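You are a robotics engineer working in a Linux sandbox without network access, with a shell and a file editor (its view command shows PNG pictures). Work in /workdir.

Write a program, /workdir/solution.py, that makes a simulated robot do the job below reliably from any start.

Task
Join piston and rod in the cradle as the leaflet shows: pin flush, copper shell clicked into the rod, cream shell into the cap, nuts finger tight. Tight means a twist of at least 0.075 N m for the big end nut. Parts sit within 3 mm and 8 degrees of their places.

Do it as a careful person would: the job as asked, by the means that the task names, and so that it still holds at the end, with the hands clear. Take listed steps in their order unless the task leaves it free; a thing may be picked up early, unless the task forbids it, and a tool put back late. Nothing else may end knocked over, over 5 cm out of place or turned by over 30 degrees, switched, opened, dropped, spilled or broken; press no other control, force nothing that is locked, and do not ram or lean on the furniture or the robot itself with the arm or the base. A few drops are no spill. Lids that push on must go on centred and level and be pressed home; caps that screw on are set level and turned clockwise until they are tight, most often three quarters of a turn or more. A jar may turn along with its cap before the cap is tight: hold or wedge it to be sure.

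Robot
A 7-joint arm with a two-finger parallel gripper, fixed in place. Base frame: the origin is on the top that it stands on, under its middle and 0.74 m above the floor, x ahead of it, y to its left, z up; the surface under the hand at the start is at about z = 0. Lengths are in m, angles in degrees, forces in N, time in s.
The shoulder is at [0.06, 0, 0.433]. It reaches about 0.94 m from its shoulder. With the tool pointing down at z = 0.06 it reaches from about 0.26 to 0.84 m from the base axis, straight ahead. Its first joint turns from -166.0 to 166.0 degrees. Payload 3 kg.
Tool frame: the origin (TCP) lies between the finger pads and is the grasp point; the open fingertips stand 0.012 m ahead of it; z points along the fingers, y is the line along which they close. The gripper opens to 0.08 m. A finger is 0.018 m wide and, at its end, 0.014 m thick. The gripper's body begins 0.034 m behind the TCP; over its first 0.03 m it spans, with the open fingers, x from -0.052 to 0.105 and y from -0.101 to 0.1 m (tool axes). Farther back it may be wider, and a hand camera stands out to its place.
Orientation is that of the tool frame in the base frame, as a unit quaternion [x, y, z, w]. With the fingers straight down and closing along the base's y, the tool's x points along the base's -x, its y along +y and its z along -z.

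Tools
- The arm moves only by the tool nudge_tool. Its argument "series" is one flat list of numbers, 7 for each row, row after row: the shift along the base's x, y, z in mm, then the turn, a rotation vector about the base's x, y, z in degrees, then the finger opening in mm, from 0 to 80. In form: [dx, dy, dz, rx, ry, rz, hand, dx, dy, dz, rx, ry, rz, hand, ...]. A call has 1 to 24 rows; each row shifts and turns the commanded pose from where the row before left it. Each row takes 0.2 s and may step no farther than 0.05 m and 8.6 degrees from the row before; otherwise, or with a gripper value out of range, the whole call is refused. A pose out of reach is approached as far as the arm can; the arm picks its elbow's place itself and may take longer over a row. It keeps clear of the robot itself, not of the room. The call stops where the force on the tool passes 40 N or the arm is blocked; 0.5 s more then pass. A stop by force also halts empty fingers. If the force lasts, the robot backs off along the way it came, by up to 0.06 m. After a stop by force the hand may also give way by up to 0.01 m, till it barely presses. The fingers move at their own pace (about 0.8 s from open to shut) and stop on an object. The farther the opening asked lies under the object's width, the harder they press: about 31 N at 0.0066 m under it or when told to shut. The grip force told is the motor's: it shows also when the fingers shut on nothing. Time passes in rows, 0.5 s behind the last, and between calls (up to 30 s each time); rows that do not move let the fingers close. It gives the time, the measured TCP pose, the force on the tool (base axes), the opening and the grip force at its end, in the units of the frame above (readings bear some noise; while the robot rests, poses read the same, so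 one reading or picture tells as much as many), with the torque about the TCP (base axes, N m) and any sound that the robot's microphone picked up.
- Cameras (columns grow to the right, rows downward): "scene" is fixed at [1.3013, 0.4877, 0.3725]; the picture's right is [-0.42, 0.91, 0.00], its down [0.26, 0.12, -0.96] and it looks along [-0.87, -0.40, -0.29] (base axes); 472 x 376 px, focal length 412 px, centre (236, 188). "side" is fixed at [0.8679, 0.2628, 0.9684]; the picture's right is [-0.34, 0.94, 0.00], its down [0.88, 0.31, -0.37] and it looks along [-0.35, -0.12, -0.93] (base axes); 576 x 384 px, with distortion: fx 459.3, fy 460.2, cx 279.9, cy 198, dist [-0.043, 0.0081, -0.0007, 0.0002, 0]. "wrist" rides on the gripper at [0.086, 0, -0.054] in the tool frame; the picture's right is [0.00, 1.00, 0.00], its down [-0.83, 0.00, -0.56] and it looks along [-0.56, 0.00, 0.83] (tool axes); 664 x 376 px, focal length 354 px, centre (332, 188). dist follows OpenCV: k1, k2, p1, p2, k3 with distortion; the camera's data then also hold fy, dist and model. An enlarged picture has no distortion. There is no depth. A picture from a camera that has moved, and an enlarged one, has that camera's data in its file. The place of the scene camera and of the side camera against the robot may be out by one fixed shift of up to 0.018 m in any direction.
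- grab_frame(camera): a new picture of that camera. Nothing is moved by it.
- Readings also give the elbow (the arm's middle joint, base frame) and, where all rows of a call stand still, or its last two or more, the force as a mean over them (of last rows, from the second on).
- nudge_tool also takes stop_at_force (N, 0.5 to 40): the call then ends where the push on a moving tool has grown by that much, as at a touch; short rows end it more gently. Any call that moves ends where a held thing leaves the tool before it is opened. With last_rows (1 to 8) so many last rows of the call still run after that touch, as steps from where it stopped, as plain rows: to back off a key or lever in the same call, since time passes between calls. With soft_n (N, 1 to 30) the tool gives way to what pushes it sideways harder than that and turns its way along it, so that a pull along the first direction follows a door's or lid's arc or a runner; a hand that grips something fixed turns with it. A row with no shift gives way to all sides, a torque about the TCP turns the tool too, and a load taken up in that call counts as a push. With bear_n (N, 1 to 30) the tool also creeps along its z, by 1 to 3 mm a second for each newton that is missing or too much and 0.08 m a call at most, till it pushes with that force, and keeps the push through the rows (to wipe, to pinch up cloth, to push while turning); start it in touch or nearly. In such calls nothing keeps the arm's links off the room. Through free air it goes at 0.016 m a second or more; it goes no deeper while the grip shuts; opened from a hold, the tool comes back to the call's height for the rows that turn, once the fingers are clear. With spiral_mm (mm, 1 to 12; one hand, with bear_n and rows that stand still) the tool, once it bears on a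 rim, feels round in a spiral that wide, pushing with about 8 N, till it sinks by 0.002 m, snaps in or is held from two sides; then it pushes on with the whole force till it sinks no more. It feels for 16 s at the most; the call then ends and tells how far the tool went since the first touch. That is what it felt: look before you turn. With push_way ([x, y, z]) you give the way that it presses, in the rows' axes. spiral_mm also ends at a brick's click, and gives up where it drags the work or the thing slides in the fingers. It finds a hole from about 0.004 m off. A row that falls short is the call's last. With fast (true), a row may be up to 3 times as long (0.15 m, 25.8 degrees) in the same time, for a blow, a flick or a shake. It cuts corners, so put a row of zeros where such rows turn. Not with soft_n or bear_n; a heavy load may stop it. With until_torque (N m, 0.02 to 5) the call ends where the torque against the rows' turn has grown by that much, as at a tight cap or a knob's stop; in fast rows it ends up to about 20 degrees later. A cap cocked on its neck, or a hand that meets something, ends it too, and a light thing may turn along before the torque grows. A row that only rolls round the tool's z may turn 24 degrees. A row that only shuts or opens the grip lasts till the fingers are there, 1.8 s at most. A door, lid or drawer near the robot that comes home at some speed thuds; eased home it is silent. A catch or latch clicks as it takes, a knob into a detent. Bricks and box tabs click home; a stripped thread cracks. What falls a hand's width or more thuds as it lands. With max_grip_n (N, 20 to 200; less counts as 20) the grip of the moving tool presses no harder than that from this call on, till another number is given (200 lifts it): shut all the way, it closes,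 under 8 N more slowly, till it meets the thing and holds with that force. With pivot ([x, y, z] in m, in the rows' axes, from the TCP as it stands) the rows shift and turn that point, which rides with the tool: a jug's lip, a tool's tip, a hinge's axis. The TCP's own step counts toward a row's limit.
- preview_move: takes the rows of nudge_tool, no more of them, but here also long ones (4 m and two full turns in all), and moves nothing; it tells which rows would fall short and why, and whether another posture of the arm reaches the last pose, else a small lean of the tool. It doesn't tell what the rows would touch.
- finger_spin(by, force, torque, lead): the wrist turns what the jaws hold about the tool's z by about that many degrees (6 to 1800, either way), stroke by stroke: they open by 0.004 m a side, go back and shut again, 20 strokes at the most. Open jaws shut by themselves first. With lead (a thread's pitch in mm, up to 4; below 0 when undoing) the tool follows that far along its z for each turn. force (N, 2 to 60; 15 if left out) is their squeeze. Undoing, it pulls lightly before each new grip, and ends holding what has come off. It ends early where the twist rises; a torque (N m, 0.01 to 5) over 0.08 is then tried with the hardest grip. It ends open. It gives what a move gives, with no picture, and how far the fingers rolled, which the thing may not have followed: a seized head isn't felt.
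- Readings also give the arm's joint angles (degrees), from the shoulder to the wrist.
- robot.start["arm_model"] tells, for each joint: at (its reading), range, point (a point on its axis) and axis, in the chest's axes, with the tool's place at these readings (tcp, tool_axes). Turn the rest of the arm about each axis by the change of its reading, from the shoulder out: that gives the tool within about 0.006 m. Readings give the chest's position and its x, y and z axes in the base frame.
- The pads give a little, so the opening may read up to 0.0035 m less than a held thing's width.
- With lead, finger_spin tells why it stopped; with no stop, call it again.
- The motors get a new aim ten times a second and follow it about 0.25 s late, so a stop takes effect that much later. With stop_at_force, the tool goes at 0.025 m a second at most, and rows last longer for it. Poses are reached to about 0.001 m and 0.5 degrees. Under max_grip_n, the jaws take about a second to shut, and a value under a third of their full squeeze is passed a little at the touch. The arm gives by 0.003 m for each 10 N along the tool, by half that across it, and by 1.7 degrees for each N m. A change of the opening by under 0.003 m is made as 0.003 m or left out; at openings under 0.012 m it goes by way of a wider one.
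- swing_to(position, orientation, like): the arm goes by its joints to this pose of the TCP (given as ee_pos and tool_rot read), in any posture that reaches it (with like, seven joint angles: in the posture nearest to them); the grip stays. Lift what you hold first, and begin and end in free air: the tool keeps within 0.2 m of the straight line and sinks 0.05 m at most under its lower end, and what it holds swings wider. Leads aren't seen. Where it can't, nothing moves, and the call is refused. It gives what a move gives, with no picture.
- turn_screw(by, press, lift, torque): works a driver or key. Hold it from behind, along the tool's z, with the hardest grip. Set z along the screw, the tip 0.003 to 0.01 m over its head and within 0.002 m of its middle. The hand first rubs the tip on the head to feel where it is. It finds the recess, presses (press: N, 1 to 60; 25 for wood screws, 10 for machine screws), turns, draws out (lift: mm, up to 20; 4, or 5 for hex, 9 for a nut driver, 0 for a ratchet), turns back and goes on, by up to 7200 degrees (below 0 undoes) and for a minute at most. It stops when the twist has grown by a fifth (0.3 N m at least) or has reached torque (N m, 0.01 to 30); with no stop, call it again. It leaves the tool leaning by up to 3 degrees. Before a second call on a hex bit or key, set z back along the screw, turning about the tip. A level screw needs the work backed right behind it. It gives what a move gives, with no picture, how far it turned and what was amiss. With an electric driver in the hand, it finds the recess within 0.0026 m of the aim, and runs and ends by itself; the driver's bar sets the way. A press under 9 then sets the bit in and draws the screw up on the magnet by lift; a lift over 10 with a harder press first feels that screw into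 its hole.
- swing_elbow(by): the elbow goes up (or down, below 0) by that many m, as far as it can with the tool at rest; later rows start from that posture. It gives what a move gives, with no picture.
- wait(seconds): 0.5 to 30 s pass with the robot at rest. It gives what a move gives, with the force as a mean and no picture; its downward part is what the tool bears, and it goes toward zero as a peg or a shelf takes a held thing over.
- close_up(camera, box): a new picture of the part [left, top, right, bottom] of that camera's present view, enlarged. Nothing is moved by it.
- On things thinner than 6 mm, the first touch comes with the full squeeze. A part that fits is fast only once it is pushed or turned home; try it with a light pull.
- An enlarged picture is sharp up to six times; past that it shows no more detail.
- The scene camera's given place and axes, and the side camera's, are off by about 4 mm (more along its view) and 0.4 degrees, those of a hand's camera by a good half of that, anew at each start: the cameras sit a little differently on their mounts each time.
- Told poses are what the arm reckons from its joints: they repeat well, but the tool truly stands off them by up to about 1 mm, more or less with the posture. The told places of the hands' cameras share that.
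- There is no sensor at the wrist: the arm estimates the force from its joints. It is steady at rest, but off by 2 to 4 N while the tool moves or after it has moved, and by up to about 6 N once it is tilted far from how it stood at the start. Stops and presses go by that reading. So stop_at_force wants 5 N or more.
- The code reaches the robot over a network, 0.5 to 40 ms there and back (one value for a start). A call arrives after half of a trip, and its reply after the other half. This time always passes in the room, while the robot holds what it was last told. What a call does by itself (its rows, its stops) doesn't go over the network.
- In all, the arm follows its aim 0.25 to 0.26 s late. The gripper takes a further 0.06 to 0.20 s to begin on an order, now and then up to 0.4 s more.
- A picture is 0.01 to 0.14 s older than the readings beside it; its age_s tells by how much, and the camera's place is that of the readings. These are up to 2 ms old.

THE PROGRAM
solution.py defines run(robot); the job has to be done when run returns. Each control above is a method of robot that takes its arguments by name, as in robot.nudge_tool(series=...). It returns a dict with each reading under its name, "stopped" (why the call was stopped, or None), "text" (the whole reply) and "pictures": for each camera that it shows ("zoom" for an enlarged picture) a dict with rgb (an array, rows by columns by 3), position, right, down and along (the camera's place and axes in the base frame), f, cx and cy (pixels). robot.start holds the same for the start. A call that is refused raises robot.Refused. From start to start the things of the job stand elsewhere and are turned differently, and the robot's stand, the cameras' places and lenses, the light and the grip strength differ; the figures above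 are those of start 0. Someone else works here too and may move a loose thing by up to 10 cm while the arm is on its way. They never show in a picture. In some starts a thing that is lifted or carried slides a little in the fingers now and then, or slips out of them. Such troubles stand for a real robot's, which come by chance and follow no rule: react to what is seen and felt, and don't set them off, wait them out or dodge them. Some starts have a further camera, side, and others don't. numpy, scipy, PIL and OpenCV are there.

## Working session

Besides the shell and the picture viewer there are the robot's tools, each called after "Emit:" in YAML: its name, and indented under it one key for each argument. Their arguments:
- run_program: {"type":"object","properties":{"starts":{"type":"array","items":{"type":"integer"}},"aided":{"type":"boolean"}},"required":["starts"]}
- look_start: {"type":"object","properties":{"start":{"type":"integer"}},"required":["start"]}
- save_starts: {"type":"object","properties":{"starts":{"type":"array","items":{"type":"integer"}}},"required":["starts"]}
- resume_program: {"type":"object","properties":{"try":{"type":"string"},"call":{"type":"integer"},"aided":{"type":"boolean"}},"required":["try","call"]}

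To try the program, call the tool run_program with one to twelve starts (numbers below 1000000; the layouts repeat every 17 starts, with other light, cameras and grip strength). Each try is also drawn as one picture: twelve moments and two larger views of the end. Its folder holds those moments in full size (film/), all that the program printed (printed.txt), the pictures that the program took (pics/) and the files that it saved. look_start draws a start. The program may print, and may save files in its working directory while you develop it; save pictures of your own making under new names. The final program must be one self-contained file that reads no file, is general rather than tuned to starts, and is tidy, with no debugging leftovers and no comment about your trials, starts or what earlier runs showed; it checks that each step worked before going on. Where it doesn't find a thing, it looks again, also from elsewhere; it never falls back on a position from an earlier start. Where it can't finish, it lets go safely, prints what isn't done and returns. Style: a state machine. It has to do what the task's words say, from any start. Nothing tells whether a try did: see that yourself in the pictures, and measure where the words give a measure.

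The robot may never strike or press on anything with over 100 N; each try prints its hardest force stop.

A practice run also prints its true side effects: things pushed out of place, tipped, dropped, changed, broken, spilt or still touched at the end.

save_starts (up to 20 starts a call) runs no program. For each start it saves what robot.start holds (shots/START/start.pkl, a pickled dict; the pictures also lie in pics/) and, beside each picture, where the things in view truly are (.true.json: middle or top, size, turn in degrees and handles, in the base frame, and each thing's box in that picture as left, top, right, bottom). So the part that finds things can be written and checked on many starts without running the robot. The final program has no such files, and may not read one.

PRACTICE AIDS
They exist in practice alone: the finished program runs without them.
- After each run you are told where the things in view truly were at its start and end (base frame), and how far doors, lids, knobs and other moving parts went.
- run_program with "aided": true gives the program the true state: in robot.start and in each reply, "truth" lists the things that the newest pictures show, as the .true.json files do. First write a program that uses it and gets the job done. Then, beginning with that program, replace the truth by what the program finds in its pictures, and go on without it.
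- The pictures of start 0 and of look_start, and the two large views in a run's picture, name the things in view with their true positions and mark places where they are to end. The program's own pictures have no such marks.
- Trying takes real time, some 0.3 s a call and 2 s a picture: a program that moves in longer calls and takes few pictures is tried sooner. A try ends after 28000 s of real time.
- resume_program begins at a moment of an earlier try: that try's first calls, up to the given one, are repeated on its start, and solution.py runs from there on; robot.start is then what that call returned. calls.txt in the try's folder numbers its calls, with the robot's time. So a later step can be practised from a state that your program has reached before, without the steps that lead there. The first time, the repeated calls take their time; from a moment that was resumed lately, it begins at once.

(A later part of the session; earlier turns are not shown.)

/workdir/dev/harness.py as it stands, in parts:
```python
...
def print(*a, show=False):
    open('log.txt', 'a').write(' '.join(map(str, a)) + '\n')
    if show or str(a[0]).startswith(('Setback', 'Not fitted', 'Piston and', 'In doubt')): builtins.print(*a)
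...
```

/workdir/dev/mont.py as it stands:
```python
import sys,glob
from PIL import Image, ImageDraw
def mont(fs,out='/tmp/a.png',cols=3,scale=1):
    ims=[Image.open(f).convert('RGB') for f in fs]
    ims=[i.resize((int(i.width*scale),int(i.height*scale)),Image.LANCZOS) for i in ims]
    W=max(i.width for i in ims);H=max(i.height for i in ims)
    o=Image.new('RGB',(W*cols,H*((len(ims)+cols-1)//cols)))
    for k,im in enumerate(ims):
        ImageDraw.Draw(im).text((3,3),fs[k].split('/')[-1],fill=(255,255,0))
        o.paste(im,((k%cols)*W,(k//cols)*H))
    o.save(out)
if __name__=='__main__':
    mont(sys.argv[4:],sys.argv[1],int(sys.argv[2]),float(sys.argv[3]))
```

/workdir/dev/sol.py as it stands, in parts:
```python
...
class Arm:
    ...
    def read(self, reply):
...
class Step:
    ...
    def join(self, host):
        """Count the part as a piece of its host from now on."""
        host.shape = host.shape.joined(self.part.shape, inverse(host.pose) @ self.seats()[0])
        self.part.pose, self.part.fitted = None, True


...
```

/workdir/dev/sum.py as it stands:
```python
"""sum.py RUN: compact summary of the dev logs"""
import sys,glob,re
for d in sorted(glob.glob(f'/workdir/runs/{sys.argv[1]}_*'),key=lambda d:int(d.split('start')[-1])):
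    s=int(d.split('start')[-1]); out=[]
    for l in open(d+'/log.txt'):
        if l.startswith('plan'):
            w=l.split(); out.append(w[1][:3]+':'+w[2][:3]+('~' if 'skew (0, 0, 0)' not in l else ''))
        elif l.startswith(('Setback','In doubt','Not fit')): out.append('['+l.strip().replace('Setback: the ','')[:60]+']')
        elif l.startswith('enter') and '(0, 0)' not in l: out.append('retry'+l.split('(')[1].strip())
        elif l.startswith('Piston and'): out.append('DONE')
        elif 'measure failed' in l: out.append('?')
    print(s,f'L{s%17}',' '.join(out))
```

Emit:
run_program:
  starts: [205,206,208,209,212,216,217,220]

```text
start 205: the program ran to its end; ended at 2560 s after 905 calls; force stops 0; side effects: none; picture: runs/028_start205/film.png
truly, at the start (base frame, m): slipper piston middle [0.181, 0.306, 0.036], turned -27.0 degrees; forged rod middle [0.273, 0.139, 0.022], turned -54.0 degrees; bright piston pin middle [0.498, 0.52, 0.02], turned -43.0 degrees; big end cap middle [0.457, 0.483, 0.027], turned 38.0 degrees; copper rod shell middle [0.562, 0.307, 0.011], turned 152.0 degrees; cream cap shell middle [0.426, 0.439, 0.023], turned 79.0 degrees; big end nut middle [0.488, 0.346, 0.019], turned 69.0 degrees; big end nut middle [0.715, 0.484, 0.007], turned -142.0 degrees; piston leaflet middle [0.192, 0.617, 0.133], turned 56.0 degrees; piston cradle middle [0.343, 0.35, 0.089], turned 45.0 degrees; piston job board middle [0.357, 0.336, 0.012], turned 45.0 degrees
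truly, at the end (base frame, m): slipper piston middle [0.343, 0.35, 0.069], turned -142.0 degrees; forged rod middle [0.336, 0.354, 0.132], turned -141.0 degrees; bright piston pin middle [0.351, 0.356, 0.071], turned 127.0 degrees; big end cap middle [0.33, 0.358, 0.19], turned 38.0 degrees; copper rod shell middle [0.333, 0.356, 0.165], turned -140.0 degrees; cream cap shell middle [0.33, 0.358, 0.186], turned 38.0 degrees; big end nut middle [0.311, 0.381, 0.198], turned -25.0 degrees; big end nut middle [0.715, 0.484, 0.007], turned -142.0 degrees; piston cradle middle [0.343, 0.35, 0.089], turned 44.0 degrees; piston job board middle [0.357, 0.336, 0.012], turned 45.0 degrees; piston leaflet middle [0.192, 0.617, 0.133], turned 56.0 degrees
Setback: the cap has slipped out of the fingers.
Setback: the first nut does not come tight.
Setback: the first nut does not come tight.
Setback: the first nut does not come tight.
Setback: the first nut does not come tight.
Setback: the first nut does not come tight.
Setback: the first nut does not come tight.
Setback: the first nut does not come tight.
Not fitted: first nut, second nut.

start 206: the program ran to its end; ended at 1304 s after 561 calls; force stops 0; side effects: none; picture: runs/028_start206/film.png
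truly, at the start (base frame, m): slipper piston middle [0.314, 0.18, 0.036], turned 161.0 degrees; forged rod middle [0.379, 0.033, 0.022], turned -54.0 degrees; bright piston pin middle [0.605, 0.414, 0.02], turned -42.0 degrees; big end cap middle [0.546, 0.16, 0.027], turned 88.0 degrees; copper rod shell middle [0.525, 0.401, 0.023], turned -59.0 degrees; cream cap shell middle [0.625, 0.208, 0.023], turned -143.0 degrees; big end nut middle [0.634, 0.543, 0.007], turned 97.0 degrees; big end nut middle [0.601, 0.311, 0.019], turned -44.0 degrees; piston cradle middle [0.449, 0.244, 0.089], turned 45.0 degrees; piston job board middle [0.463, 0.23, 0.012], turned 45.0 degrees; piston leaflet middle [0.179, 0.432, 0.133], turned 38.0 degrees
truly, at the end (base frame, m): slipper piston middle [0.449, 0.244, 0.069], turned -137.0 degrees; forged rod middle [0.444, 0.249, 0.132], turned -137.0 degrees; bright piston pin middle [0.45, 0.244, 0.071], turned 133.0 degrees; big end cap middle [0.438, 0.255, 0.19], turned -138.0 degrees; copper rod shell middle [0.441, 0.252, 0.164], turned 43.0 degrees; cream cap shell middle [0.439, 0.254, 0.186], turned 42.0 degrees; big end nut middle [0.458, 0.234, 0.205], turned 113.0 degrees; big end nut middle [0.418, 0.277, 0.198], turned -120.0 degrees; piston cradle middle [0.449, 0.244, 0.089], turned 45.0 degrees; piston job board middle [0.463, 0.23, 0.012], turned 45.0 degrees; piston leaflet middle [0.179, 0.432, 0.133], turned 38.0 degrees
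Setback: the second nut does not come tight.
Piston and rod are joined.

start 208: the program ran to its end; ended at 1019 s after 485 calls; force stops 0; side effects: none; picture: runs/028_start208/film.png
truly, at the start (base frame, m): slipper piston middle [0.262, 0.134, 0.036], turned 45.0 degrees; forged rod middle [0.344, 0.068, 0.022], turned -52.0 degrees; bright piston pin middle [0.569, 0.449, 0.02], turned -42.0 degrees; big end cap middle [0.445, 0.419, 0.027], turned -160.0 degrees; copper rod shell middle [0.591, 0.276, 0.023], turned -63.0 degrees; cream cap shell middle [0.465, 0.108, 0.023], turned 58.0 degrees; big end nut middle [0.57, 0.155, 0.007], turned 156.0 degrees; big end nut middle [0.515, 0.418, 0.019], turned -18.0 degrees; piston cradle middle [0.414, 0.279, 0.089], turned 45.0 degrees; piston job board middle [0.428, 0.265, 0.012], turned 45.0 degrees; piston leaflet middle [0.227, 0.453, 0.133], turned 46.0 degrees
truly, at the end (base frame, m): slipper piston middle [0.414, 0.279, 0.069], turned 44.0 degrees; forged rod middle [0.408, 0.284, 0.132], turned -136.0 degrees; bright piston pin middle [0.414, 0.279, 0.071], turned 134.0 degrees; big end cap middle [0.403, 0.29, 0.19], turned -136.0 degrees; copper rod shell middle [0.405, 0.287, 0.164], turned 44.0 degrees; cream cap shell middle [0.403, 0.29, 0.186], turned 44.0 degrees; big end nut middle [0.422, 0.27, 0.205], turned -32.0 degrees; big end nut middle [0.382, 0.312, 0.198], turned -58.0 degrees; piston cradle middle [0.414, 0.28, 0.089], turned 45.0 degrees; piston job board middle [0.428, 0.265, 0.012], turned 45.0 degrees; piston leaflet middle [0.227, 0.453, 0.133], turned 46.0 degrees
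Piston and rod are joined.

start 209: the program ran to its end; ended at 1282 s after 669 calls; force stops 0; side effects: none; picture: runs/028_start209/film.png
truly, at the start (base frame, m): slipper piston middle [0.283, 0.06, 0.036], turned 4.0 degrees; forged rod middle [0.241, -0.095, 0.022], turned -99.0 degrees; bright piston pin middle [0.67, 0.015, 0.02], turned -88.0 degrees; big end cap middle [0.511, -0.122, 0.027], turned -46.0 degrees; copper rod shell middle [0.324, -0.187, 0.01], turned -85.0 degrees; cream cap shell middle [0.591, -0.175, 0.017], turned -153.0 degrees; big end nut middle [0.781, 0.124, 0.007], turned 92.0 degrees; big end nut middle [0.455, -0.196, 0.007], turned -152.0 degrees; piston leaflet middle [0.347, 0.318, 0.133], turned -7.0 degrees; piston cradle middle [0.44, 0.005, 0.089], turned 0.0 degrees; piston job board middle [0.44, -0.015, 0.012], turned 0.0 degrees
truly, at the end (base frame, m): slipper piston middle [0.44, 0.004, 0.069], turned -1.0 degrees; forged rod middle [0.44, 0.012, 0.132], turned 180.0 degrees; bright piston pin middle [0.44, 0.004, 0.071], turned 90.0 degrees; big end cap middle [0.44, 0.02, 0.19], turned -1.0 degrees; copper rod shell middle [0.44, 0.016, 0.164], turned 0.0 degrees; cream cap shell middle [0.44, 0.02, 0.186], turned -179.0 degrees; big end nut middle [0.441, 0.05, 0.197], turned 13.0 degrees; big end nut middle [0.44, -0.008, 0.205], turned -43.0 degrees; piston cradle middle [0.44, 0.005, 0.089], turned 0.0 degrees; piston job board middle [0.44, -0.015, 0.012], turned 0.0 degrees; piston leaflet middle [0.347, 0.318, 0.133], turned -7.0 degrees
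Setback: the cap has slipped out of the fingers.
Setback: the second nut has slipped out of the fingers.
Piston and rod are joined.

start 212: the program ran to its end; ended at 1333 s after 678 calls; force stops 0; side effects: none; picture: runs/028_start212/film.png
truly, at the start (base frame, m): slipper piston middle [0.262, 0.134, 0.036], turned 45.0 degrees; forged rod middle [0.344, 0.068, 0.022], turned -51.0 degrees; bright piston pin middle [0.569, 0.449, 0.02], turned -44.0 degrees; big end cap middle [0.54, 0.143, 0.021], turned 66.0 degrees; copper rod shell middle [0.76, 0.427, 0.011], turned 96.0 degrees; cream cap shell middle [0.59, 0.301, 0.023], turned 152.0 degrees; big end nut middle [0.501, 0.343, 0.019], turned -121.0 degrees; big end nut middle [0.36, 0.369, 0.019], turned 117.0 degrees; piston leaflet middle [0.18, 0.498, 0.133], turned 50.0 degrees
truly, at the end (base frame, m): slipper piston middle [0.414, 0.279, 0.069], turned 44.0 degrees; forged rod middle [0.409, 0.285, 0.132], turned -136.0 degrees; bright piston pin middle [0.413, 0.278, 0.071], turned -46.0 degrees; big end cap middle [0.403, 0.291, 0.19], turned -136.0 degrees; copper rod shell middle [0.406, 0.288, 0.164], turned 44.0 degrees; cream cap shell middle [0.403, 0.29, 0.186], turned -136.0 degrees; big end nut middle [0.382, 0.312, 0.197], turned -177.0 degrees; big end nut middle [0.423, 0.27, 0.205], turned 14.0 degrees; piston cradle middle [0.414, 0.279, 0.089], turned 45.0 degrees; piston job board middle [0.428, 0.265, 0.012], turned 45.0 degrees; piston leaflet middle [0.18, 0.498, 0.133], turned 50.0 degrees
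Setback: the second nut is not on its stud.
Piston and rod are joined.

start 216: the program ran to its end; ended at 1364 s after 643 calls; force stops 0; side effects: none; picture: runs/028_start216/film.png
truly, at the start (base frame, m): slipper piston middle [0.303, 0.177, 0.036], turned -63.0 degrees; forged rod middle [0.344, 0.068, 0.022], turned -52.0 degrees; bright piston pin middle [0.569, 0.449, 0.02], turned -41.0 degrees; big end cap middle [0.501, 0.072, 0.015], turned -44.0 degrees; copper rod shell middle [0.486, 0.148, 0.023], turned -59.0 degrees; cream cap shell middle [0.599, 0.231, 0.023], turned 44.0 degrees; big end nut middle [0.738, 0.458, 0.007], turned 135.0 degrees; big end nut middle [0.615, 0.551, 0.007], turned 171.0 degrees; piston leaflet middle [0.212, 0.501, 0.133], turned 53.0 degrees; piston cradle middle [0.414, 0.279, 0.089], turned 45.0 degrees
truly, at the end (base frame, m): slipper piston middle [0.414, 0.279, 0.069], turned 43.0 degrees; forged rod middle [0.408, 0.284, 0.132], turned -136.0 degrees; bright piston pin middle [0.414, 0.279, 0.071], turned 133.0 degrees; big end cap middle [0.403, 0.29, 0.19], turned 43.0 degrees; copper rod shell middle [0.406, 0.287, 0.164], turned -136.0 degrees; cream cap shell middle [0.403, 0.29, 0.186], turned 42.0 degrees; big end nut middle [0.422, 0.27, 0.205], turned -52.0 degrees; big end nut middle [0.382, 0.312, 0.198], turned -118.0 degrees; piston cradle middle [0.414, 0.28, 0.089], turned 45.0 degrees; piston job board middle [0.428, 0.265, 0.012], turned 45.0 degrees; piston leaflet middle [0.212, 0.501, 0.133], turned 53.0 degrees
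Setback: the cream shell has slipped out of the fingers.
Setback: the cap has slipped out of the fingers.
Piston and rod are joined.

start 217: the program ran to its end; ended at 1146 s after 551 calls; force stops 0; side effects: none; picture: runs/028_start217/film.png
truly, at the start (base frame, m): slipper piston middle [0.34, 0.23, 0.036], turned 90.0 degrees; forged rod middle [0.445, 0.241, 0.022], turned -12.0 degrees; bright piston pin middle [0.335, 0.67, 0.02], turned 3.0 degrees; big end cap middle [0.508, 0.571, 0.027], turned 15.0 degrees; copper rod shell middle [0.36, 0.33, 0.023], turned -92.0 degrees; cream cap shell middle [0.391, 0.575, 0.023], turned -4.0 degrees; big end nut middle [0.466, 0.361, 0.019], turned -14.0 degrees; big end nut middle [0.534, 0.47, 0.007], turned 176.0 degrees; piston leaflet middle [0.087, 0.458, 0.133], turned 89.0 degrees; piston cradle middle [0.345, 0.44, 0.089], turned 90.0 degrees; piston job board middle [0.365, 0.44, 0.012], turned 90.0 degrees
truly, at the end (base frame, m): slipper piston middle [0.346, 0.44, 0.069], turned 89.0 degrees; forged rod middle [0.338, 0.44, 0.132], turned 89.0 degrees; bright piston pin middle [0.346, 0.441, 0.071], turned -1.0 degrees; big end cap middle [0.33, 0.44, 0.19], turned 89.0 degrees; copper rod shell middle [0.334, 0.44, 0.164], turned 89.0 degrees; cream cap shell middle [0.33, 0.44, 0.186], turned 89.0 degrees; big end nut middle [0.358, 0.439, 0.205], turned 154.0 degrees; big end nut middle [0.3, 0.44, 0.197], turned 164.0 degrees; piston cradle middle [0.345, 0.44, 0.089], turned 90.0 degrees; piston job board middle [0.365, 0.44, 0.012], turned 90.0 degrees; piston leaflet middle [0.087, 0.458, 0.133], turned 89.0 degrees
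Piston and rod are joined.

start 220: the program ran to its end; ended at 1044 s after 511 calls; force stops 0; side effects: none; picture: runs/028_start220/film.png
truly, at the start (base frame, m): slipper piston middle [0.201, 0.211, 0.036], turned 67.0 degrees; forged rod middle [0.273, 0.068, 0.022], turned -57.0 degrees; bright piston pin middle [0.498, 0.449, 0.02], turned -42.0 degrees; big end cap middle [0.511, 0.243, 0.027], turned 36.0 degrees; copper rod shell middle [0.477, 0.209, 0.023], turned 13.0 degrees; cream cap shell middle [0.512, 0.331, 0.023], turned 85.0 degrees; big end nut middle [0.58, 0.545, 0.007], turned 18.0 degrees; big end nut middle [0.321, 0.407, 0.019], turned -71.0 degrees; piston cradle middle [0.343, 0.279, 0.089], turned 45.0 degrees; piston job board middle [0.357, 0.265, 0.012], turned 45.0 degrees
truly, at the end (base frame, m): slipper piston middle [0.343, 0.279, 0.069], turned 44.0 degrees; forged rod middle [0.338, 0.284, 0.132], turned -136.0 degrees; bright piston pin middle [0.343, 0.279, 0.071], turned 134.0 degrees; big end cap middle [0.332, 0.289, 0.19], turned 44.0 degrees; copper rod shell middle [0.335, 0.287, 0.164], turned 44.0 degrees; cream cap shell middle [0.333, 0.289, 0.186], turned 43.0 degrees; big end nut middle [0.352, 0.27, 0.205], turned -1.0 degrees; big end nut middle [0.311, 0.312, 0.198], turned 180.0 degrees; piston cradle middle [0.343, 0.279, 0.089], turned 45.0 degrees; piston job board middle [0.357, 0.265, 0.012], turned 45.0 degrees; piston leaflet middle [0.156, 0.555, 0.133], turned 51.0 degrees
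Piston and rod are joined.
```

```bash
cd /workdir; python3 dev/sum.py 028 | cut -c1-330; echo; grep -E "^(spin|nut at|enter .*nut|inspect (cap|pin|rod|pis)|Setback)" runs/028_start205/log.txt | sed -E 's/([0-9]\.[0-9]{2})[0-9]+/\1/g' | head -44; grep finger_spin runs/028_start205/log.txt | sed -E 's/([0-9]\.[0-9]{2})[0-9]+/\1/g' | cut -c1-260 | head -6
```

```text
205 L1 ? Sea:pis Sta:rod Ins:pin Lay:cop Cli:cop Lay:cre Cli:cre Lay:cap [cap has slipped out of the fingers.] Lay:cap Fit:cap Lay:fir Run:fir [first nut does not come tight.] [first nut does not come tight.] [first nut does not come tight.] [first nut does not come tight.] [first nut does not come tight.] [first nut does not co
206 L2 Sea:pis Sta:rod Ins:pin Cli:cop Cli:cre Lay:cap Fit:cap Run:fir Lay:sec Run:sec [second nut does not come tight.] DONE
208 L4 ? Sea:pis Sta:rod Ins:pin Cli:cop Lay:cap Cli:cre Lay:cap Fit:cap Run:fir Run:sec DONE
209 L5 ? Sea:pis Sta:rod Ins:pin Lay:cop Cli:cop Lay:cre Cli:cre Lay:cap [cap has slipped out of the fingers.] Lay:cap Fit:cap Run:fir Run:sec [second nut has slipped out of the fingers.] Lay:sec Run:sec DONE
212 L8 Sea:pis Cle:cop~ Sta:rod Ins:pin Lay:cop Cli:cop Lay:cap Cli:cre Lay:cap Fit:cap Lay:fir Run:fir Lay:sec~ Run:sec retry0.8, 0) 3.34 [second nut is not on its stud.] Lay:sec Run:sec DONE
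216 L12 ? Sea:pis Sta:rod Ins:pin Cli:cop Cli:cre [cream shell has slipped out of the fingers.] Cli:cre Lay:cap [cap has slipped out of the fingers.] Fit:cap Lay:fir Run:fir Lay:sec Run:sec retry0.8, 0) 3.37 DONE
217 L13 Sea:pis Sta:rod Ins:pin Lay:cop Cli:cop Lay:cre Cli:cre Lay:cap Lay:cap Fit:cap Lay:fir Run:fir Run:sec DONE
220 L16 Sea:pis Sta:rod Ins:pin Lay:cop Cli:cop Cli:cre Lay:cap Fit:cap Lay:fir Run:fir Run:sec DONE

inspect piston [-0.26 -0.08  0.35] [-0.08 -0.    0.23]
inspect rod [-0.13  0.51 -0.49] [ 0.07  0.07 -0.04]
inspect pin [ 6.65  2.1  -2.3 ] [ 0.   -0.01  0.01]
inspect pin [-0.35 -0.01 -0.04] [ 0.  0. -0.]
Setback: the cap has slipped out of the fingers.
inspect cap [0.61 0.25 0.02] [-0.26  0.18  0.14]
enter first nut (0, 0) 1.2
spin 1080 [-0.15 -0.68 19.46] 9.18 108.40
nut at [ 0.44 -0.53  4.3 ] 129.50 0.91
spin 1080.0 [-0.35 -1.42 15.54] 8.91 108.5
nut at [ 0.29 -0.02  0.19] 129.34 0.90
spin 39.34 [ 0.71 -0.23 13.37] 149.51 -27.9
nut at [ 0.44 -0.15  0.03] 146.33 0.83
spin 56.33 [ 0.78  0.2  13.93] 150.24 -29.30
nut at [ 0.42 -0.17 -0.35] 150.65 0.87
spin 60.65 [ 0.21 -0.09 13.99] 144.02 -23.0
nut at [ 0.45 -0.25 -0.52] 137.55 0.86
spin 47.55 [-0.14 -0.34 14.26] 146.13 -24.4
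nut at [ 0.69 -0.45 -0.46] 137.45 0.89
spin 47.45 [ 0.28  0.58 13.77] 146.27 -23.4
nut at [ 0.44 -0.26 -0.29] 136.98 0.88
spin 46.98 [ 0.    0.13 13.92] 145.88 -23.5
nut at [ 0.33 -0.23 -0.38] 136.09 0.89
spin 46.09 [-0.92 -0.4  14.15] 145.68 -23.3
nut at [ 0.78 -0.68 -0.28] 136.35 0.87
spin 46.35 [ 0.14 -0.36 13.25] 146.78 -24.4
nut at [ 0.48 -0.44 -0.26] 135.92 0.88
spin 45.92 [ 0.5   0.86 14.41] 146.46 -24.8
nut at [ 0.24 -0.31 -0.24] 135.92 0.88
spin 45.92 [ 0.43 -0.45 14.05] 145.88 -23.9
nut at [ 0.29 -0.39 -0.15] 134.93 0.88
spin 44.93 [ 0.14  0.52 14.27] 145.26 -24.00
nut at [ 0.42 -0.45 -0.25] 134.83 0.86
spin 44.83 [-0.14  0.27 13.93] 146.44 -24.00
nut at [ 0.5  -0.46 -0.33] 134.39 0.88
spin 44.39 [-1.06  0.78 13.89] 146.29 -23.5
nut at [ 0.58 -0.5  -0.27] 134.14 0.85
spin 44.14 [ 0.07 -0.41 14.25] 146.31 -24.5
nut at [ 0.52 -0.46 -0.43] 133.31 0.89
spin 43.31 [ 0.21  0.17 14.22] 145.01 -23.5
Setback: the first nut does not come tight.
nut at [ 0.63 -0.4   0.21] 133.58 0.89
spin 43.58 [-0.35 -0.27 14.27] 145.24 -26.6
nut at [ 0.74 -0.57 -0.33] 133.16 0.88
 #516 finger_spin  {'by': 1080.0, 'lead': 1.25, 'torque': 0.15} [308.7 383.2 217. ] F [0.0, 0.7, -1.1] T [-0.03, 0.09, -0.15] o21.4/0.1   ['fingers rolled: 1040.0', 'strokes: 7']
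 #523 finger_spin  {'by': 1080.0, 'lead': 1.25, 'torque': 0.15} [309.4 382.2 213.2] F [1.9, -0.2, -1.5] T [-0.08, 0.25, -0.18] o21.4/0.1   ['fingers rolled: 1080.0', 'strokes: 7']
 #528 finger_spin  {'by': 39.34, 'lead': 1.25, 'torque': 0.15} [309.5 383.6 210.9] F [-0.1, -0.5, -1.7] T [0.24, -0.01, -0.06] o21.6/0.1   ['fingers rolled: 39.0', 'strokes: 1']
 #531 finger_spin  {'by': 56.33, 'lead': 1.25, 'torque': 0.15} [309.2 384.  211.4] F [1.2, -1.3, -2.0] T [0.11, 0.12, -0.1] o21.6/0.0   ['fingers rolled: 56.0', 'strokes: 1']
 #534 finger_spin  {'by': 60.65, 'lead': 1.25, 'torque': 0.15} [309.  383.4 211.5] F [0.1, -0.7, -1.6] T [0.13, 0.22, -0.06] o21.0/0.2   ['fingers rolled: 61.0', 'strokes: 2']
 #537 finger_spin  {'by': 47.55, 'lead': 1.25, 'torque': 0.15} [308.9 383.  211.8] F [-0.1, -0.2, -3.5] T [0.1, 0.02, -0.01] o21.1/0.2   ['fingers rolled: 48.0', 'strokes: 2']
```

```bash
cd /workdir && python3 - <<'EOF'
import glob,re
for d in sorted(glob.glob('runs/02[678]_*')):
    L=open(d+'/log.txt').read()
    g=[float(x) for x in re.findall(r' o[\d.]+/([\d.]+)',L) if float(x)>10]
    out=[]
    for m in re.finditer(r"finger_spin  \{'by': ([\d.]+).*?o([\d.]+)/\S+ (.*?)\['fingers rolled: ([\d.]+)', 'strokes: (\d+)'",L):
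        by,o,stop,r,n=m.groups()
        if float(by)<100 or stop.strip(): out.append(f"{float(r):.0f}/{float(by):.0f}x{n}"+('T' if 'torque' in stop else '?' if stop.strip() else ''))
    if out: print(d[5:], f'grip {sorted(g)[len(g)//2]:.0f}', ' '.join(out[:24]))
EOF
grep -E "^(spin|nut at|enter .*nut|Setback)" runs/028_start212/log.txt | sed -E 's/([0-9]\.[0-9]{2})[0-9]+/\1/g' | tail -22 | head -14;  grep -E "track second nut|enter second|plan .* second" runs/028_start21[26]/log.txt | cut -d: -f2- | cut -c1-150
```

```text
026_start11 grip 28 59/59x1 11/60x2T 940/1080x9T 59/59x1 60/60x1 12/60x2T
026_start7 grip 31 30/30x1 60/61x1 12/61x2T 60/60x1 12/60x2T
026_start8 grip 46 30/31x1 60/61x1 11/61x2T 64/311x3T 2/44x2T
027_start102 grip 31 10/10x1 60/61x1 11/61x2T 59/59x1 12/59x2T
027_start105 grip 39 25/25x1 63/63x2 60/60x1 11/60x2T 65/65x2 11/372x2T 2/47x2T
027_start108 grip 31 47/47x1 60/60x1 11/61x2T 60/61x1 61/61x2 2/14x2T
027_start111 grip 26 60/60x1 12/61x2T 30/30x1 60/60x1 12/59x2T
027_start112 grip 39 59/59x1 12/60x2T 51/51x1 60/60x1 12/60x2T
027_start116 grip 32 60/60x1 11/60x2T 235/329x4T 48/48x2 46/46x2 47/47x2 46/46x2 46/46x2 46/46x2 45/45x2 45/45x2 2/45x2T
027_start117 grip 39 60/60x1 60/61x1 12/61x2T 221/264x4T 2/41x2T
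028_start205 grip 21 39/39x1 56/56x1 61/61x2 48/48x2 48/47x2 47/47x2 46/46x2 46/46x2 46/46x2 46/46x2 45/45x2 45/45x2 44/44x2 44/44x2 43/43x2 44/44x2 43/43x2 43/43x2 42/42x2 42/43x2 41/41x2 41/41x2 41/41x2 40/40x2
028_start206 grip 35 10/10x1 60/60x1 12/61x2T 20/20x1 64/290x3T 45/45x1 45/45x2 44/44x2 44/44x2 42/43x2 42/42x1 42/42x2 42/42x2 42/42x2 41/41x1 41/41x1 40/41x2 40/40x1 40/40x1 40/40x2 40/40x2 39/39x2 39/39x1 38/38x1
028_start208 grip 34 21/21x1 60/60x1 60/60x1 60/60x1 12/60x2T 235/541x4T 2/14x2T
028_start209 grip 32 112/298x4T 2/42x2T 807/1080x7? 226/271x4T 2/47x2T
028_start212 grip 34 29/29x1 60/61x1 11/61x2T 234/274x4T 2/57x2T
028_start216 grip 29 16/16x1 61/61x2 60/61x1 61/61x2 12/61x2T 282/373x5T 59/59x3 57/58x2 57/58x2 59/59x3 57/57x2 58/58x3 56/56x2 56/56x2 56/55x2 54/54x2 2/54x2T
028_start217 grip 29 59/59x1 11/61x2T 191/344x3T 36/36x2 2/35x2T
028_start220 grip 27 112/495x3T 2/45x2T 111/338x3T 2/44x2T
spin 1080 [-0.53  0.57 17.26] -0.70 107.2
nut at [-0.3   0.01  3.88] 119.75 0.87
spin 1080.0 [ 0.18 -0.17 16.27] -0.96 106.1
nut at [-0.3  -0.36  0.05] 119.41 0.80
spin 29.41 [ 0.11  0.78 13.76] 150.34 -41.1
nut at [-0.31  0.11 -0.12] 90.68 0.85
spin 60.68 [ 0.04 -0.44 13.82] 150.60 -42.1
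nut at [-0.27  0.06 -0.35] 91.02 0.88
spin 61.02 [ 0.32 -0.01 13.77] -166.95 -82.7
enter second nut (0, 0) 3.79
enter second nut (0, 0) 3.54
enter second nut (0.8, 0) 3.34
spin 1080 [ 2.24  1.79 20.19] 179.79 -81.3
Setback: the second nut is not on its stud.
plan LayDown second nut cost 6.1 w13 skew [-10   0   0] tilt 26 > 24 [ 53.  38.   4. 124. -46.  38. -46.] [ 48.  52.   0.  96. -33.  45. -46.]
  track second nut [508] 0.93/195 moved [-0.19 -0.02  0.18] [ 0.09 -0.02  0.01] sway [0. 0. 0.]
  track second nut [516] 0.86/118 moved [-0.27  0.11 -0.34] [ 0.16 -0.14  0.07] sway [ 0.1   0.08 -0.03]
plan RunNut second nut cost 1.9 w13 skew (0, 0, 0) tilt 0 > 7 [  42.   48.    1.  105.   -1.   27. -135.] [  38.    2.    1.  147.  -14.   31. -115.]
  track second nut [532] 0.91/177 moved [ 0.26 -0.14  0.05] [-0.03  0.1   0.04] sway [0. 0. 0.]
  track second nut [540] 0.86/117 moved [ 0.32 -0.08  0.2 ] [0.04 0.12 0.04] sway [0.04 0.06 0.01]
  track second nut [542] 0.73/87 moved [0.65 0.12 0.17] [-0.02  0.26  0.02] sway [0.14 0.31 0.04]
enter second nut (0, 0) 3.79
  track second nut [546] 0.71/82 moved [-0.11 -0.13  0.19] [0.04 0.08 0.03] sway [ 0.14  0.38 -0.02]
enter second nut (0, 0) 3.54
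  track second nut [550] 0.73/88 moved [ 0.02 -0.01  0.01] [0.02 0.09 0.02] sway [ 0.15  0.37 -0.02]
enter second nut (0.8, 0) 3.34
  track second nut [557] 0.23/-40 moved [-0.12 -0.18  2.15] [135.63 117.64  -0.23] sway [0.13 0.21 0.02]
plan LayDown second nut cost 9.2 w15 skew (0, 0, 0) tilt 42 > -28 [30. 55.  0. 93. 56. 53. 40.] [  36.   53.    2.   92.   32.   51. -137.]
  track second nut [604] 0.82/149 moved [ 0.15  0.03 -0.07] [-0.3  -0.63 -0.03] sway [0. 0. 0.]
  track second nut [612] 0.78/115 moved [-0.47  0.02 -0.56] [ 0.55  0.78 -0.05] sway [ 0.07  0.18 -0.04]
plan RunNut second nut cost 2.0 w13 skew (0, 0, 0) tilt 0 > 7 [  42.   48.    1.  104.   -1.   28. -137.] [  38.    2.    1.  147.  -14.   31. -115.]
  track second nut [629] 0.90/173 moved [0.05 0.09 0.19] [-0.07 -0.12 -0.01] sway [0. 0. 0.]
  track second nut [636] 0.89/126 moved [0.05 0.17 0.3 ] [ 0.04 -0.1  -0.04] sway [0.05 0.15 0.01]
  track second nut [638] 0.76/94 moved [-0.45  0.61  0.18] [-0.33 -0.33 -0.01] sway [0.16 0.31 0.01]
enter second nut (0, 0) 2.61
  track second nut [646] 0.85/168 moved [0.55 0.35 3.49] [-90.67 155.31  -0.07] sway [0.21 0.24 0.02]
  track second nut [649] 0.88/160 moved [ 0.51 -1.16 -4.37] [-0.99 -0.31  0.08] sway [0.08 0.06 0.16]
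  track second nut [653] 0.85/151 moved [-0.53  0.38 -0.05] [-0.06  0.04 -2.23] sway [0.62 0.22 0.21]
plan LayDown second nut cost 5.1 w13 skew (0, 0, 0) tilt -20 > -20 [ 33.  73.   1.  64.   7.  24. -17.] [  29.   54.    1.   91.   22.   48. -137.]
  track second nut [529] 0.87/157 moved [-0.16  0.18 -0.09] [-0.15  0.02  0.04] sway [ 0. -0.  0.]
  track second nut [536] 0.74/82 moved [ 0.03 -0.05  0.27] [-0.02 -0.    0.01] sway [-0.03 -0.04 -0.02]
plan RunNut second nut cost 1.9 w13 skew (0, 0, 0) tilt -0 > 6 [  35.   49.   -1.  102.    1.   29. -117.] [  38.    2.    1.  147.  -13.   31. -116.]
  track second nut [554] 0.87/165 moved [-0.22  0.06  0.04] [-0.04 -0.05  0.04] sway [ 0. -0.  0.]
  track second nut [561] 0.74/92 moved [-0.36 -0.16  0.06] [ 0.01 -0.19 -0.01] sway [-0.02 -0.16  0.02]
  track second nut [563] 0.76/96 moved [-0.29 -0.22  0.57] [0.04 0.11 0.  ] sway [0.06 0.07 0.08]
enter second nut (0, 0) 3.96
  track second nut [568] 0.75/94 moved [ 0.03 -0.09  0.11] [ 0.03 -0.13  0.02] sway [0.14 0.27 0.02]
enter second nut (0, 0) 3.54
  track second nut [573] 0.79/103 moved [-0.09  0.2  -0.05] [-0.04 -0.17  0.03] sway [ 0.3   0.31 -0.1 ]
enter second nut (0.8, 0) 3.37
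  track second nut [580] 0.84/165 moved [-0.17  0.68  3.74] [155.53 -89.73  -0.11] sway [0.02 0.16 0.06]
  track second nut [583] 0.85/151 moved [-0.15  0.02 -4.62] [-0.38 -0.08 -0.05] sway [0.13 0.15 0.09]
  track second nut [587] 0.81/138 moved [ 0.02  0.06 -0.35] [-0.42  0.32 -1.32] sway [0.08 0.02 0.07]
  track second nut [590] 0.87/157 moved [-0.23  0.15 -0.27] [ 0.1  -0.21 -1.19] sway [0.29 0.11 0.05]
  track second nut [593] 0.84/149 moved [ 0.07 -0.01  0.03] [0.05 0.06 0.36] sway [0.11 0.18 0.08]
  track second nut [596] 0.83/146 moved [ 0.23 -0.04  0.09] [-0.11  0.15  0.88] sway [0.18 0.13 0.06]
  track second nut [599] 0.88/160 moved [-0.08  0.07 -0.19] [ 0.15 -0.14 -1.45] sway [0.15 0.08 0.07]
  track second nut [602] 0.86/153 moved [ 0.18 -0.09  0.18] [-0.02  0.11  1.08] sway [-0.11  0.05  0.04]
  track second nut [605] 0.86/154 moved [-0.05  0.06 -0.02] [ 0.03 -0.16 -1.94] sway [0.18 0.09 0.06]
  track second nut [608] 0.84/149 moved [ 0.04 -0.01 -0.11] [-0.05  0.05 -0.69] sway [0.05 0.1  0.06]
  track second nut [611] 0.85/151 moved [0.05 0.04 0.04] [-0.11  0.02 -0.33] sway [ 0.13 -0.    0.02]
  track second nut [614] 0.86/153 moved [-0.01  0.04 -0.02] [ 0.05  0.03 -1.05] sway [ 0.04 -0.05 -0.01]
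  track second nut [618] 0.85/170 moved [-0.09  0.04 -0.08] [ 0.12 -0.13 -0.6 ] sway [0.26 0.17 0.06]
```

```bash
cd /workdir && grep -h finger_spin runs/028_start209/log.txt runs/028_start212/log.txt | grep -v "torque asked" | grep -E "/0\.[0-9] +[a-z]" | sed -E 's/([0-9]\.[0-9]{2})[0-9]+/\1/g' | cut -c1-420; grep -B1 -A3 "spin 1080 \[ 2.24" runs/028_start212/log.txt | cut -c1-300; grep -A4 "807.0" runs/028_start209/log.txt | cut -c1-200;  grep -h "enter .*nut" runs/02[678]*/log.txt | awk '{print $2, $NF}' | sort | awk '{a[$1]=a[$1]" "$2} END{for(k in a) print k, a[k]}'; grep -h "^inspect pin" runs/02[678]*/log.txt | cut -d']' -f1 | cut -d'[' -f2 | awk '{printf "%s ", $1}'
```

```text
 #637 finger_spin  {'by': 1080.0, 'lead': 1.25, 'torque': 0.15} [440.2  -5.6 220.8] F [0.6, 0.0, 1.4] T [0.13, -0.04, 0.15] o20.5/0.1  it turns too hard, or the strokes slip, at about 0.12 N m ['fingers rolled: 807.0', 'strokes: 7', 'stopped: it turns too hard, or the strokes slip, at about 0.12 N m']
 #553 finger_spin  {'by': 1080.0, 'lead': 1.25, 'torque': 0.15} [421.6 275.1 224.6] F [1.7, -0.5, 2.9] T [0.1, 0.24, 0.0] o0.0/4.3  the grip shut on nothing ['heard: thud', 'fingers rolled: 210.0', 'strokes: 2', 'stopped: the grip shut on nothing']
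spin 1080 [ 2.24  1.79 20.19] 179.79920285886288 -81.3
  track second nut [557] 0.23/-40 moved [-0.12 -0.18  2.15] [135.63 117.64  -0.23] sway [0.13 0.21 0.02]
Setback: the second nut is not on its stud.
== saved 559 t 1027.8 real 1221 cpu 180
 #637 finger_spin  {'by': 1080.0, 'lead': 1.25, 'torque': 0.15} [440.2  -5.6 220.8] F [0.6, 0.0, 1.4] T [0.13, -0.04, 0.15] o20.5/0.1  it turns too hard, or the strokes slip, at about 0.12 N m ['finge
spin 1080.0 [-1.24  0.29 16.08] 82.8636858352362 21.5
  track second nut [638] 0.87/174 moved [ 0.47 -0.15 -3.48] [-0.46 -0.4  14.64] sway [ 0.09 -0.    0.06]
nut at [0.63 0.2  0.64] 104.30681441162112 0.8738738738738738
 #640 finger_spin  {'by': 270.77386485703926, 'lead': 1.25, 'torque': 0.15} [440.4  -5.5 221.2] F [0.0, -0.2, 0.6] T [0.12, 0.01, 0.14] o21.3/0.1  the twist at the wrist rose to the torque asked for [
first  0.99 1.05 1.1 1.11 1.11 1.12 1.2 1.22 1.23 1.24 1.29 1.33 1.49 1.55 1.57 1.62 1.73 2.07
second  1.4 1.55 1.6 1.66 1.67 1.7 1.75 1.8 1.81 1.96 1.96 2.11 2.14 2.61 2.75 3.34 3.37 3.39 3.54 3.54 3.77 3.79 3.96
-0.28 -0.18 -0.4 -0.54 -0.22 -0.4 -0.29 -0.48 -0.34 -0.44 -0.2 13.03 -0.43 -0.26 -0.4 -0.37 -0.35 -0.13 -0.66 -0.23 -0.43 -0.2 6.65 -0.35 -0.58 0.19 -0.43 -0.01 -0.31 -0.03 -0.58 -0.84 -0.57 0.03 0.17 0.5 -0.34 -0.32 
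```

```bash
cd /workdir && grep -H -E "^(pin left|inspect pin|enter pin)|track pin \[[0-9]+, " runs/02[678]*/log.txt | grep -B3 -A3 -E "inspect pin \[ ?(13.03|6.65)" | cut -c6-170; f=$(grep -l "inspect pin \[13.03" runs/02*/log.txt); d=$(dirname $f); n=$(grep -B1 "inspect pin \[13.03" $f | head -1 | sed -E 's/.*pin \[([0-9]+), ([0-9]+)\].*/\1 \2/'); m=$(grep -B1 "inspect pin \[ 6.65" runs/028_start205/log.txt | head -1 | sed -E 's/.*pin \[([0-9]+), ([0-9]+)\].*/\1 \2/'); rm -f /tmp/m.png; python3 dev/mont.py /tmp/m.png 2 0.8 $(for k in $n; do printf "$d/ov_%04d.jpg " $k; done) $(for k in $m; do printf "runs/028_start205/ov_%04d.jpg " $k; done)
```

```text
027_start108/log.txt:enter pin (0, 0) 0.68
027_start108/log.txt:pin left 14.709020376948597
027_start108/log.txt:  track pin [199, 204] 0.86/84 moved [13.03  0.51 -1.12] [ 0.   -0.01  0.01] sway [0.67 0.11 0.25]
027_start108/log.txt:inspect pin [13.03  0.51 -1.12] [ 0.   -0.01  0.01]
027_start108/log.txt:pin left 0.9195364225779468
027_start108/log.txt:  track pin [218, 223] 0.90/143 moved [-0.43 -0.04 -0.05] [-0.    0.   -0.01] sway [0.6  0.11 0.32]
027_start108/log.txt:inspect pin [-0.43 -0.04 -0.05] [-0.    0.   -0.01]

028_start205/log.txt:enter pin (0, 0) 1.24
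028_start205/log.txt:pin left 15.899110727632795
028_start205/log.txt:  track pin [212, 217] 0.73/69 moved [ 6.65  2.1  -2.3 ] [ 0.   -0.01  0.01] sway [ 0.21 -0.04  0.02]
028_start205/log.txt:inspect pin [ 6.65  2.1  -2.3 ] [ 0.   -0.01  0.01]
028_start205/log.txt:pin left 2.0399165886936004
028_start205/log.txt:  track pin [230, 235] 0.85/132 moved [-0.35 -0.01 -0.04] [ 0.  0. -0.] sway [ 0.1  -0.02  0.08]
028_start205/log.txt:inspect pin [-0.35 -0.01 -0.04] [ 0.  0. -0.]
```

View /tmp/m.png

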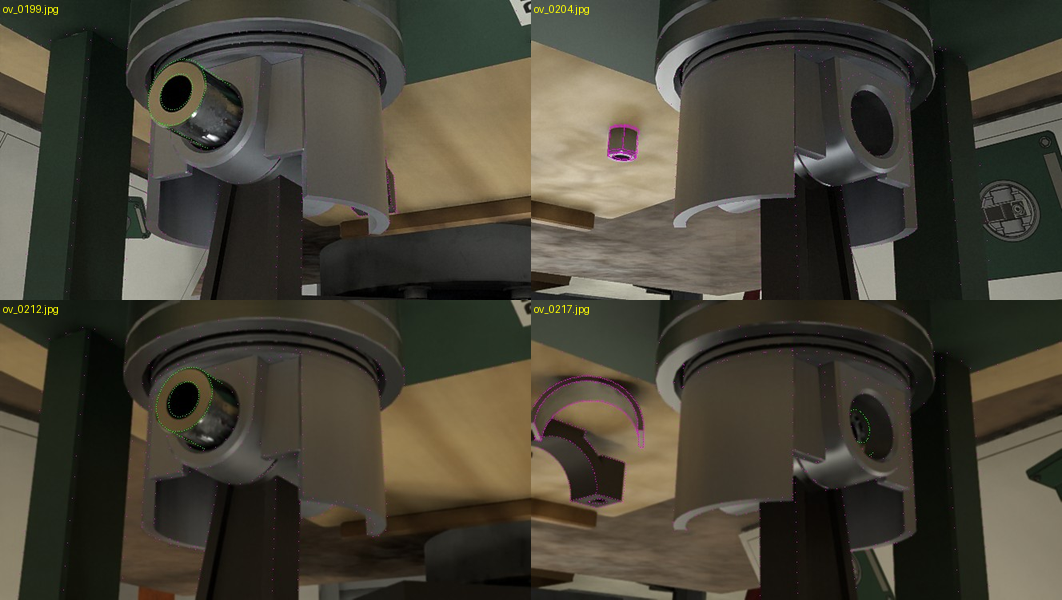

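```bash
cd /workdir && grep -E "^(spin|nut at|enter .*nut|Setback)|finger_spin" runs/028_start206/log.txt | sed -E 's/([0-9]\.[0-9]{2})[0-9]+/\1/g; s/\{.*\}//' | sed -n '/enter second/,$p' | awk 'NR>=8 && NR<=26 || NR>=51' | cut -c1-190; n=$(grep -A12 "enter second" runs/028_start206/log.txt | grep -c x); grep "track second nut" runs/028_start206/log.txt | sed -n '8,9p;22,24p' | cut -c1-60
```

```text
 #468 finger_spin   [456.8 235.1 219.2] F [-0.2, 3.0, 3.7] T [-0.18, -0.06, 0.05] o21.4/0.0   ['fingers rolled: 20.0', 'strokes: 1']
spin 19.85 [-1.34 -0.28 14.37] 149.98 -56.0
nut at [-0.78 -0.15  0.71] 90.74 0.85
 #471 finger_spin   [456.1 236.9 221. ] F [0.8, 2.9, 2.7] T [-0.21, 0.12, 0.09] o20.6/0.1  the twist at the wrist rose to the torque asked for ['fingers rolled: 64.0', 'strokes: 3', 'stopped
spin 289.99 [-0.57  1.27 16.36] 129.47 -35.6
nut at [-0.84 -0.13  0.2 ] 74.59 0.85
 #474 finger_spin   [456.6 234.4 218.7] F [1.3, 3.7, 1.8] T [-0.27, 0.16, 0.11] o21.4/0.1   ['fingers rolled: 45.0', 'strokes: 1']
spin 44.59 [-1.98 -0.57 13.83] 149.73 -55.4
nut at [-0.78 -0.16  0.03] 74.63 0.85
 #478 finger_spin   [456.5 234.9 218.1] F [1.2, 2.1, 1.6] T [-0.09, 0.1, -0.07] o21.4/0.1   ['fingers rolled: 45.0', 'strokes: 2']
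spin 44.63 [-1.7  -0.08 13.28] 146.79 -53.2
nut at [-0.7  -0.19  0.09] 73.91 0.84
 #481 finger_spin   [456.6 235.5 218.5] F [-0.9, 3.3, 3.2] T [-0.29, -0.02, -0.01] o21.4/0.0   ['fingers rolled: 44.0', 'strokes: 2']
spin 43.91 [-1.2   0.23 13.72] 148.11 -53.5
nut at [-0.7  -0.14  0.02] 73.63 0.86
 #485 finger_spin   [456.7 234.7 218. ] F [-0.2, 1.8, 1.5] T [-0.17, -0.06, 0.13] o20.5/0.2   ['fingers rolled: 44.0', 'strokes: 2']
spin 43.63 [-1.7  -0.35 13.15] 147.62 -53.5
nut at [-0.7  -0.11  0.07] 72.51 0.86
 #489 finger_spin   [456.9 234.8 218.2] F [0.5, 3.2, 2.0] T [-0.25, 0.1, 0.13] o21.4/0.2   ['fingers rolled: 42.0', 'strokes: 2']
spin 40.09 [-1.98  0.41 13.95] 149.98 -56.0
Setback: the second nut does not come tight.
nut at [-0.86  0.12  0.22] 70.47 0.89
 #522 finger_spin   [456.4 235.6 218.9] F [2.2, 4.0, 2.3] T [-0.41, 0.27, 0.06] o20.8/0.0   ['fingers rolled: 40.0', 'strokes: 1']
spin 40.47 [-1.28  0.39 14.15] 149.97 -59.00
nut at [-0.85  0.15  0.25] 69.95 0.82
 #525 finger_spin   [455.7 234.7 218.7] F [0.5, 3.1, 1.3] T [-0.31, 0.03, 0.14] o20.6/0.0   ['fingers rolled: 40.0', 'strokes: 2']
spin 39.95 [-2.41  0.27 13.93] 147.19 -54.4
nut at [-0.63  0.05  0.37] 69.98 0.86
 #528 finger_spin   [456.2 235.5 218.9] F [-0.1, 2.6, 2.1] T [-0.16, 0.03, 0.11] o20.8/0.0   ['fingers rolled: 40.0', 'strokes: 2']
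spin 39.98 [-1.49  0.46 14.15] 148.66 -55.4
nut at [-0.62  0.08  0.24] 69.14 0.82
 #531 finger_spin   [456.6 234.7 219.5] F [0.4, 3.1, 1.5] T [-0.24, 0.02, 0.01] o21.0/0.1   ['fingers rolled: 39.0', 'strokes: 2']
spin 39.14 [-1.77 -0.45 14.65] 149.81 -57.69
nut at [-0.77  0.18  0.27] 68.81 0.85
 #534 finger_spin   [456.2 235.  219.2] F [-1.1, 4.3, 0.6] T [-0.5, -0.11, 0.02] o21.0/0.0   ['fingers rolled: 39.0', 'strokes: 1']
spin 38.81 [-1.84  0.07 14.41] 149.82 -57.40
nut at [-0.94  0.29  0.16] 68.35 0.85
 #537 finger_spin   [456.5 235.5 218.6] F [0.2, 3.2, 2.7] T [-0.29, 0.0, 0.15] o21.0/0.1   ['fingers rolled: 38.0', 'strokes: 1']
spin 38.35 [-1.27  0.29 13.83] 149.98 -57.5
nut at [-0.74  0.22  0.25] 68.77 0.85
 #540 finger_spin   [456.5 234.9 218.6] F [0.3, 3.4, 2.1] T [-0.23, 0.05, 0.11] o20.6/0.0  the twist at the wrist rose to the torque asked for ['fingers rolled: 2.0', 'strokes: 2', 'stopped:
spin 38.77 [-1.7  -0.14 13.78] -176.61 -89.8
  track second nut [469] 0.85/151 moved [ 0.16 -0.03  0.38] 
  track second nut [472] 0.85/167 moved [-0.05  0.03 -0.51] 
  track second nut [520] 0.90/185 moved [-0.05  0.    0.22] 
  track second nut [523] 0.83/158 moved [-0.    0.03  0.03] 
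  track second nut [526] 0.86/168 moved [ 0.24 -0.02  0.12] 
```

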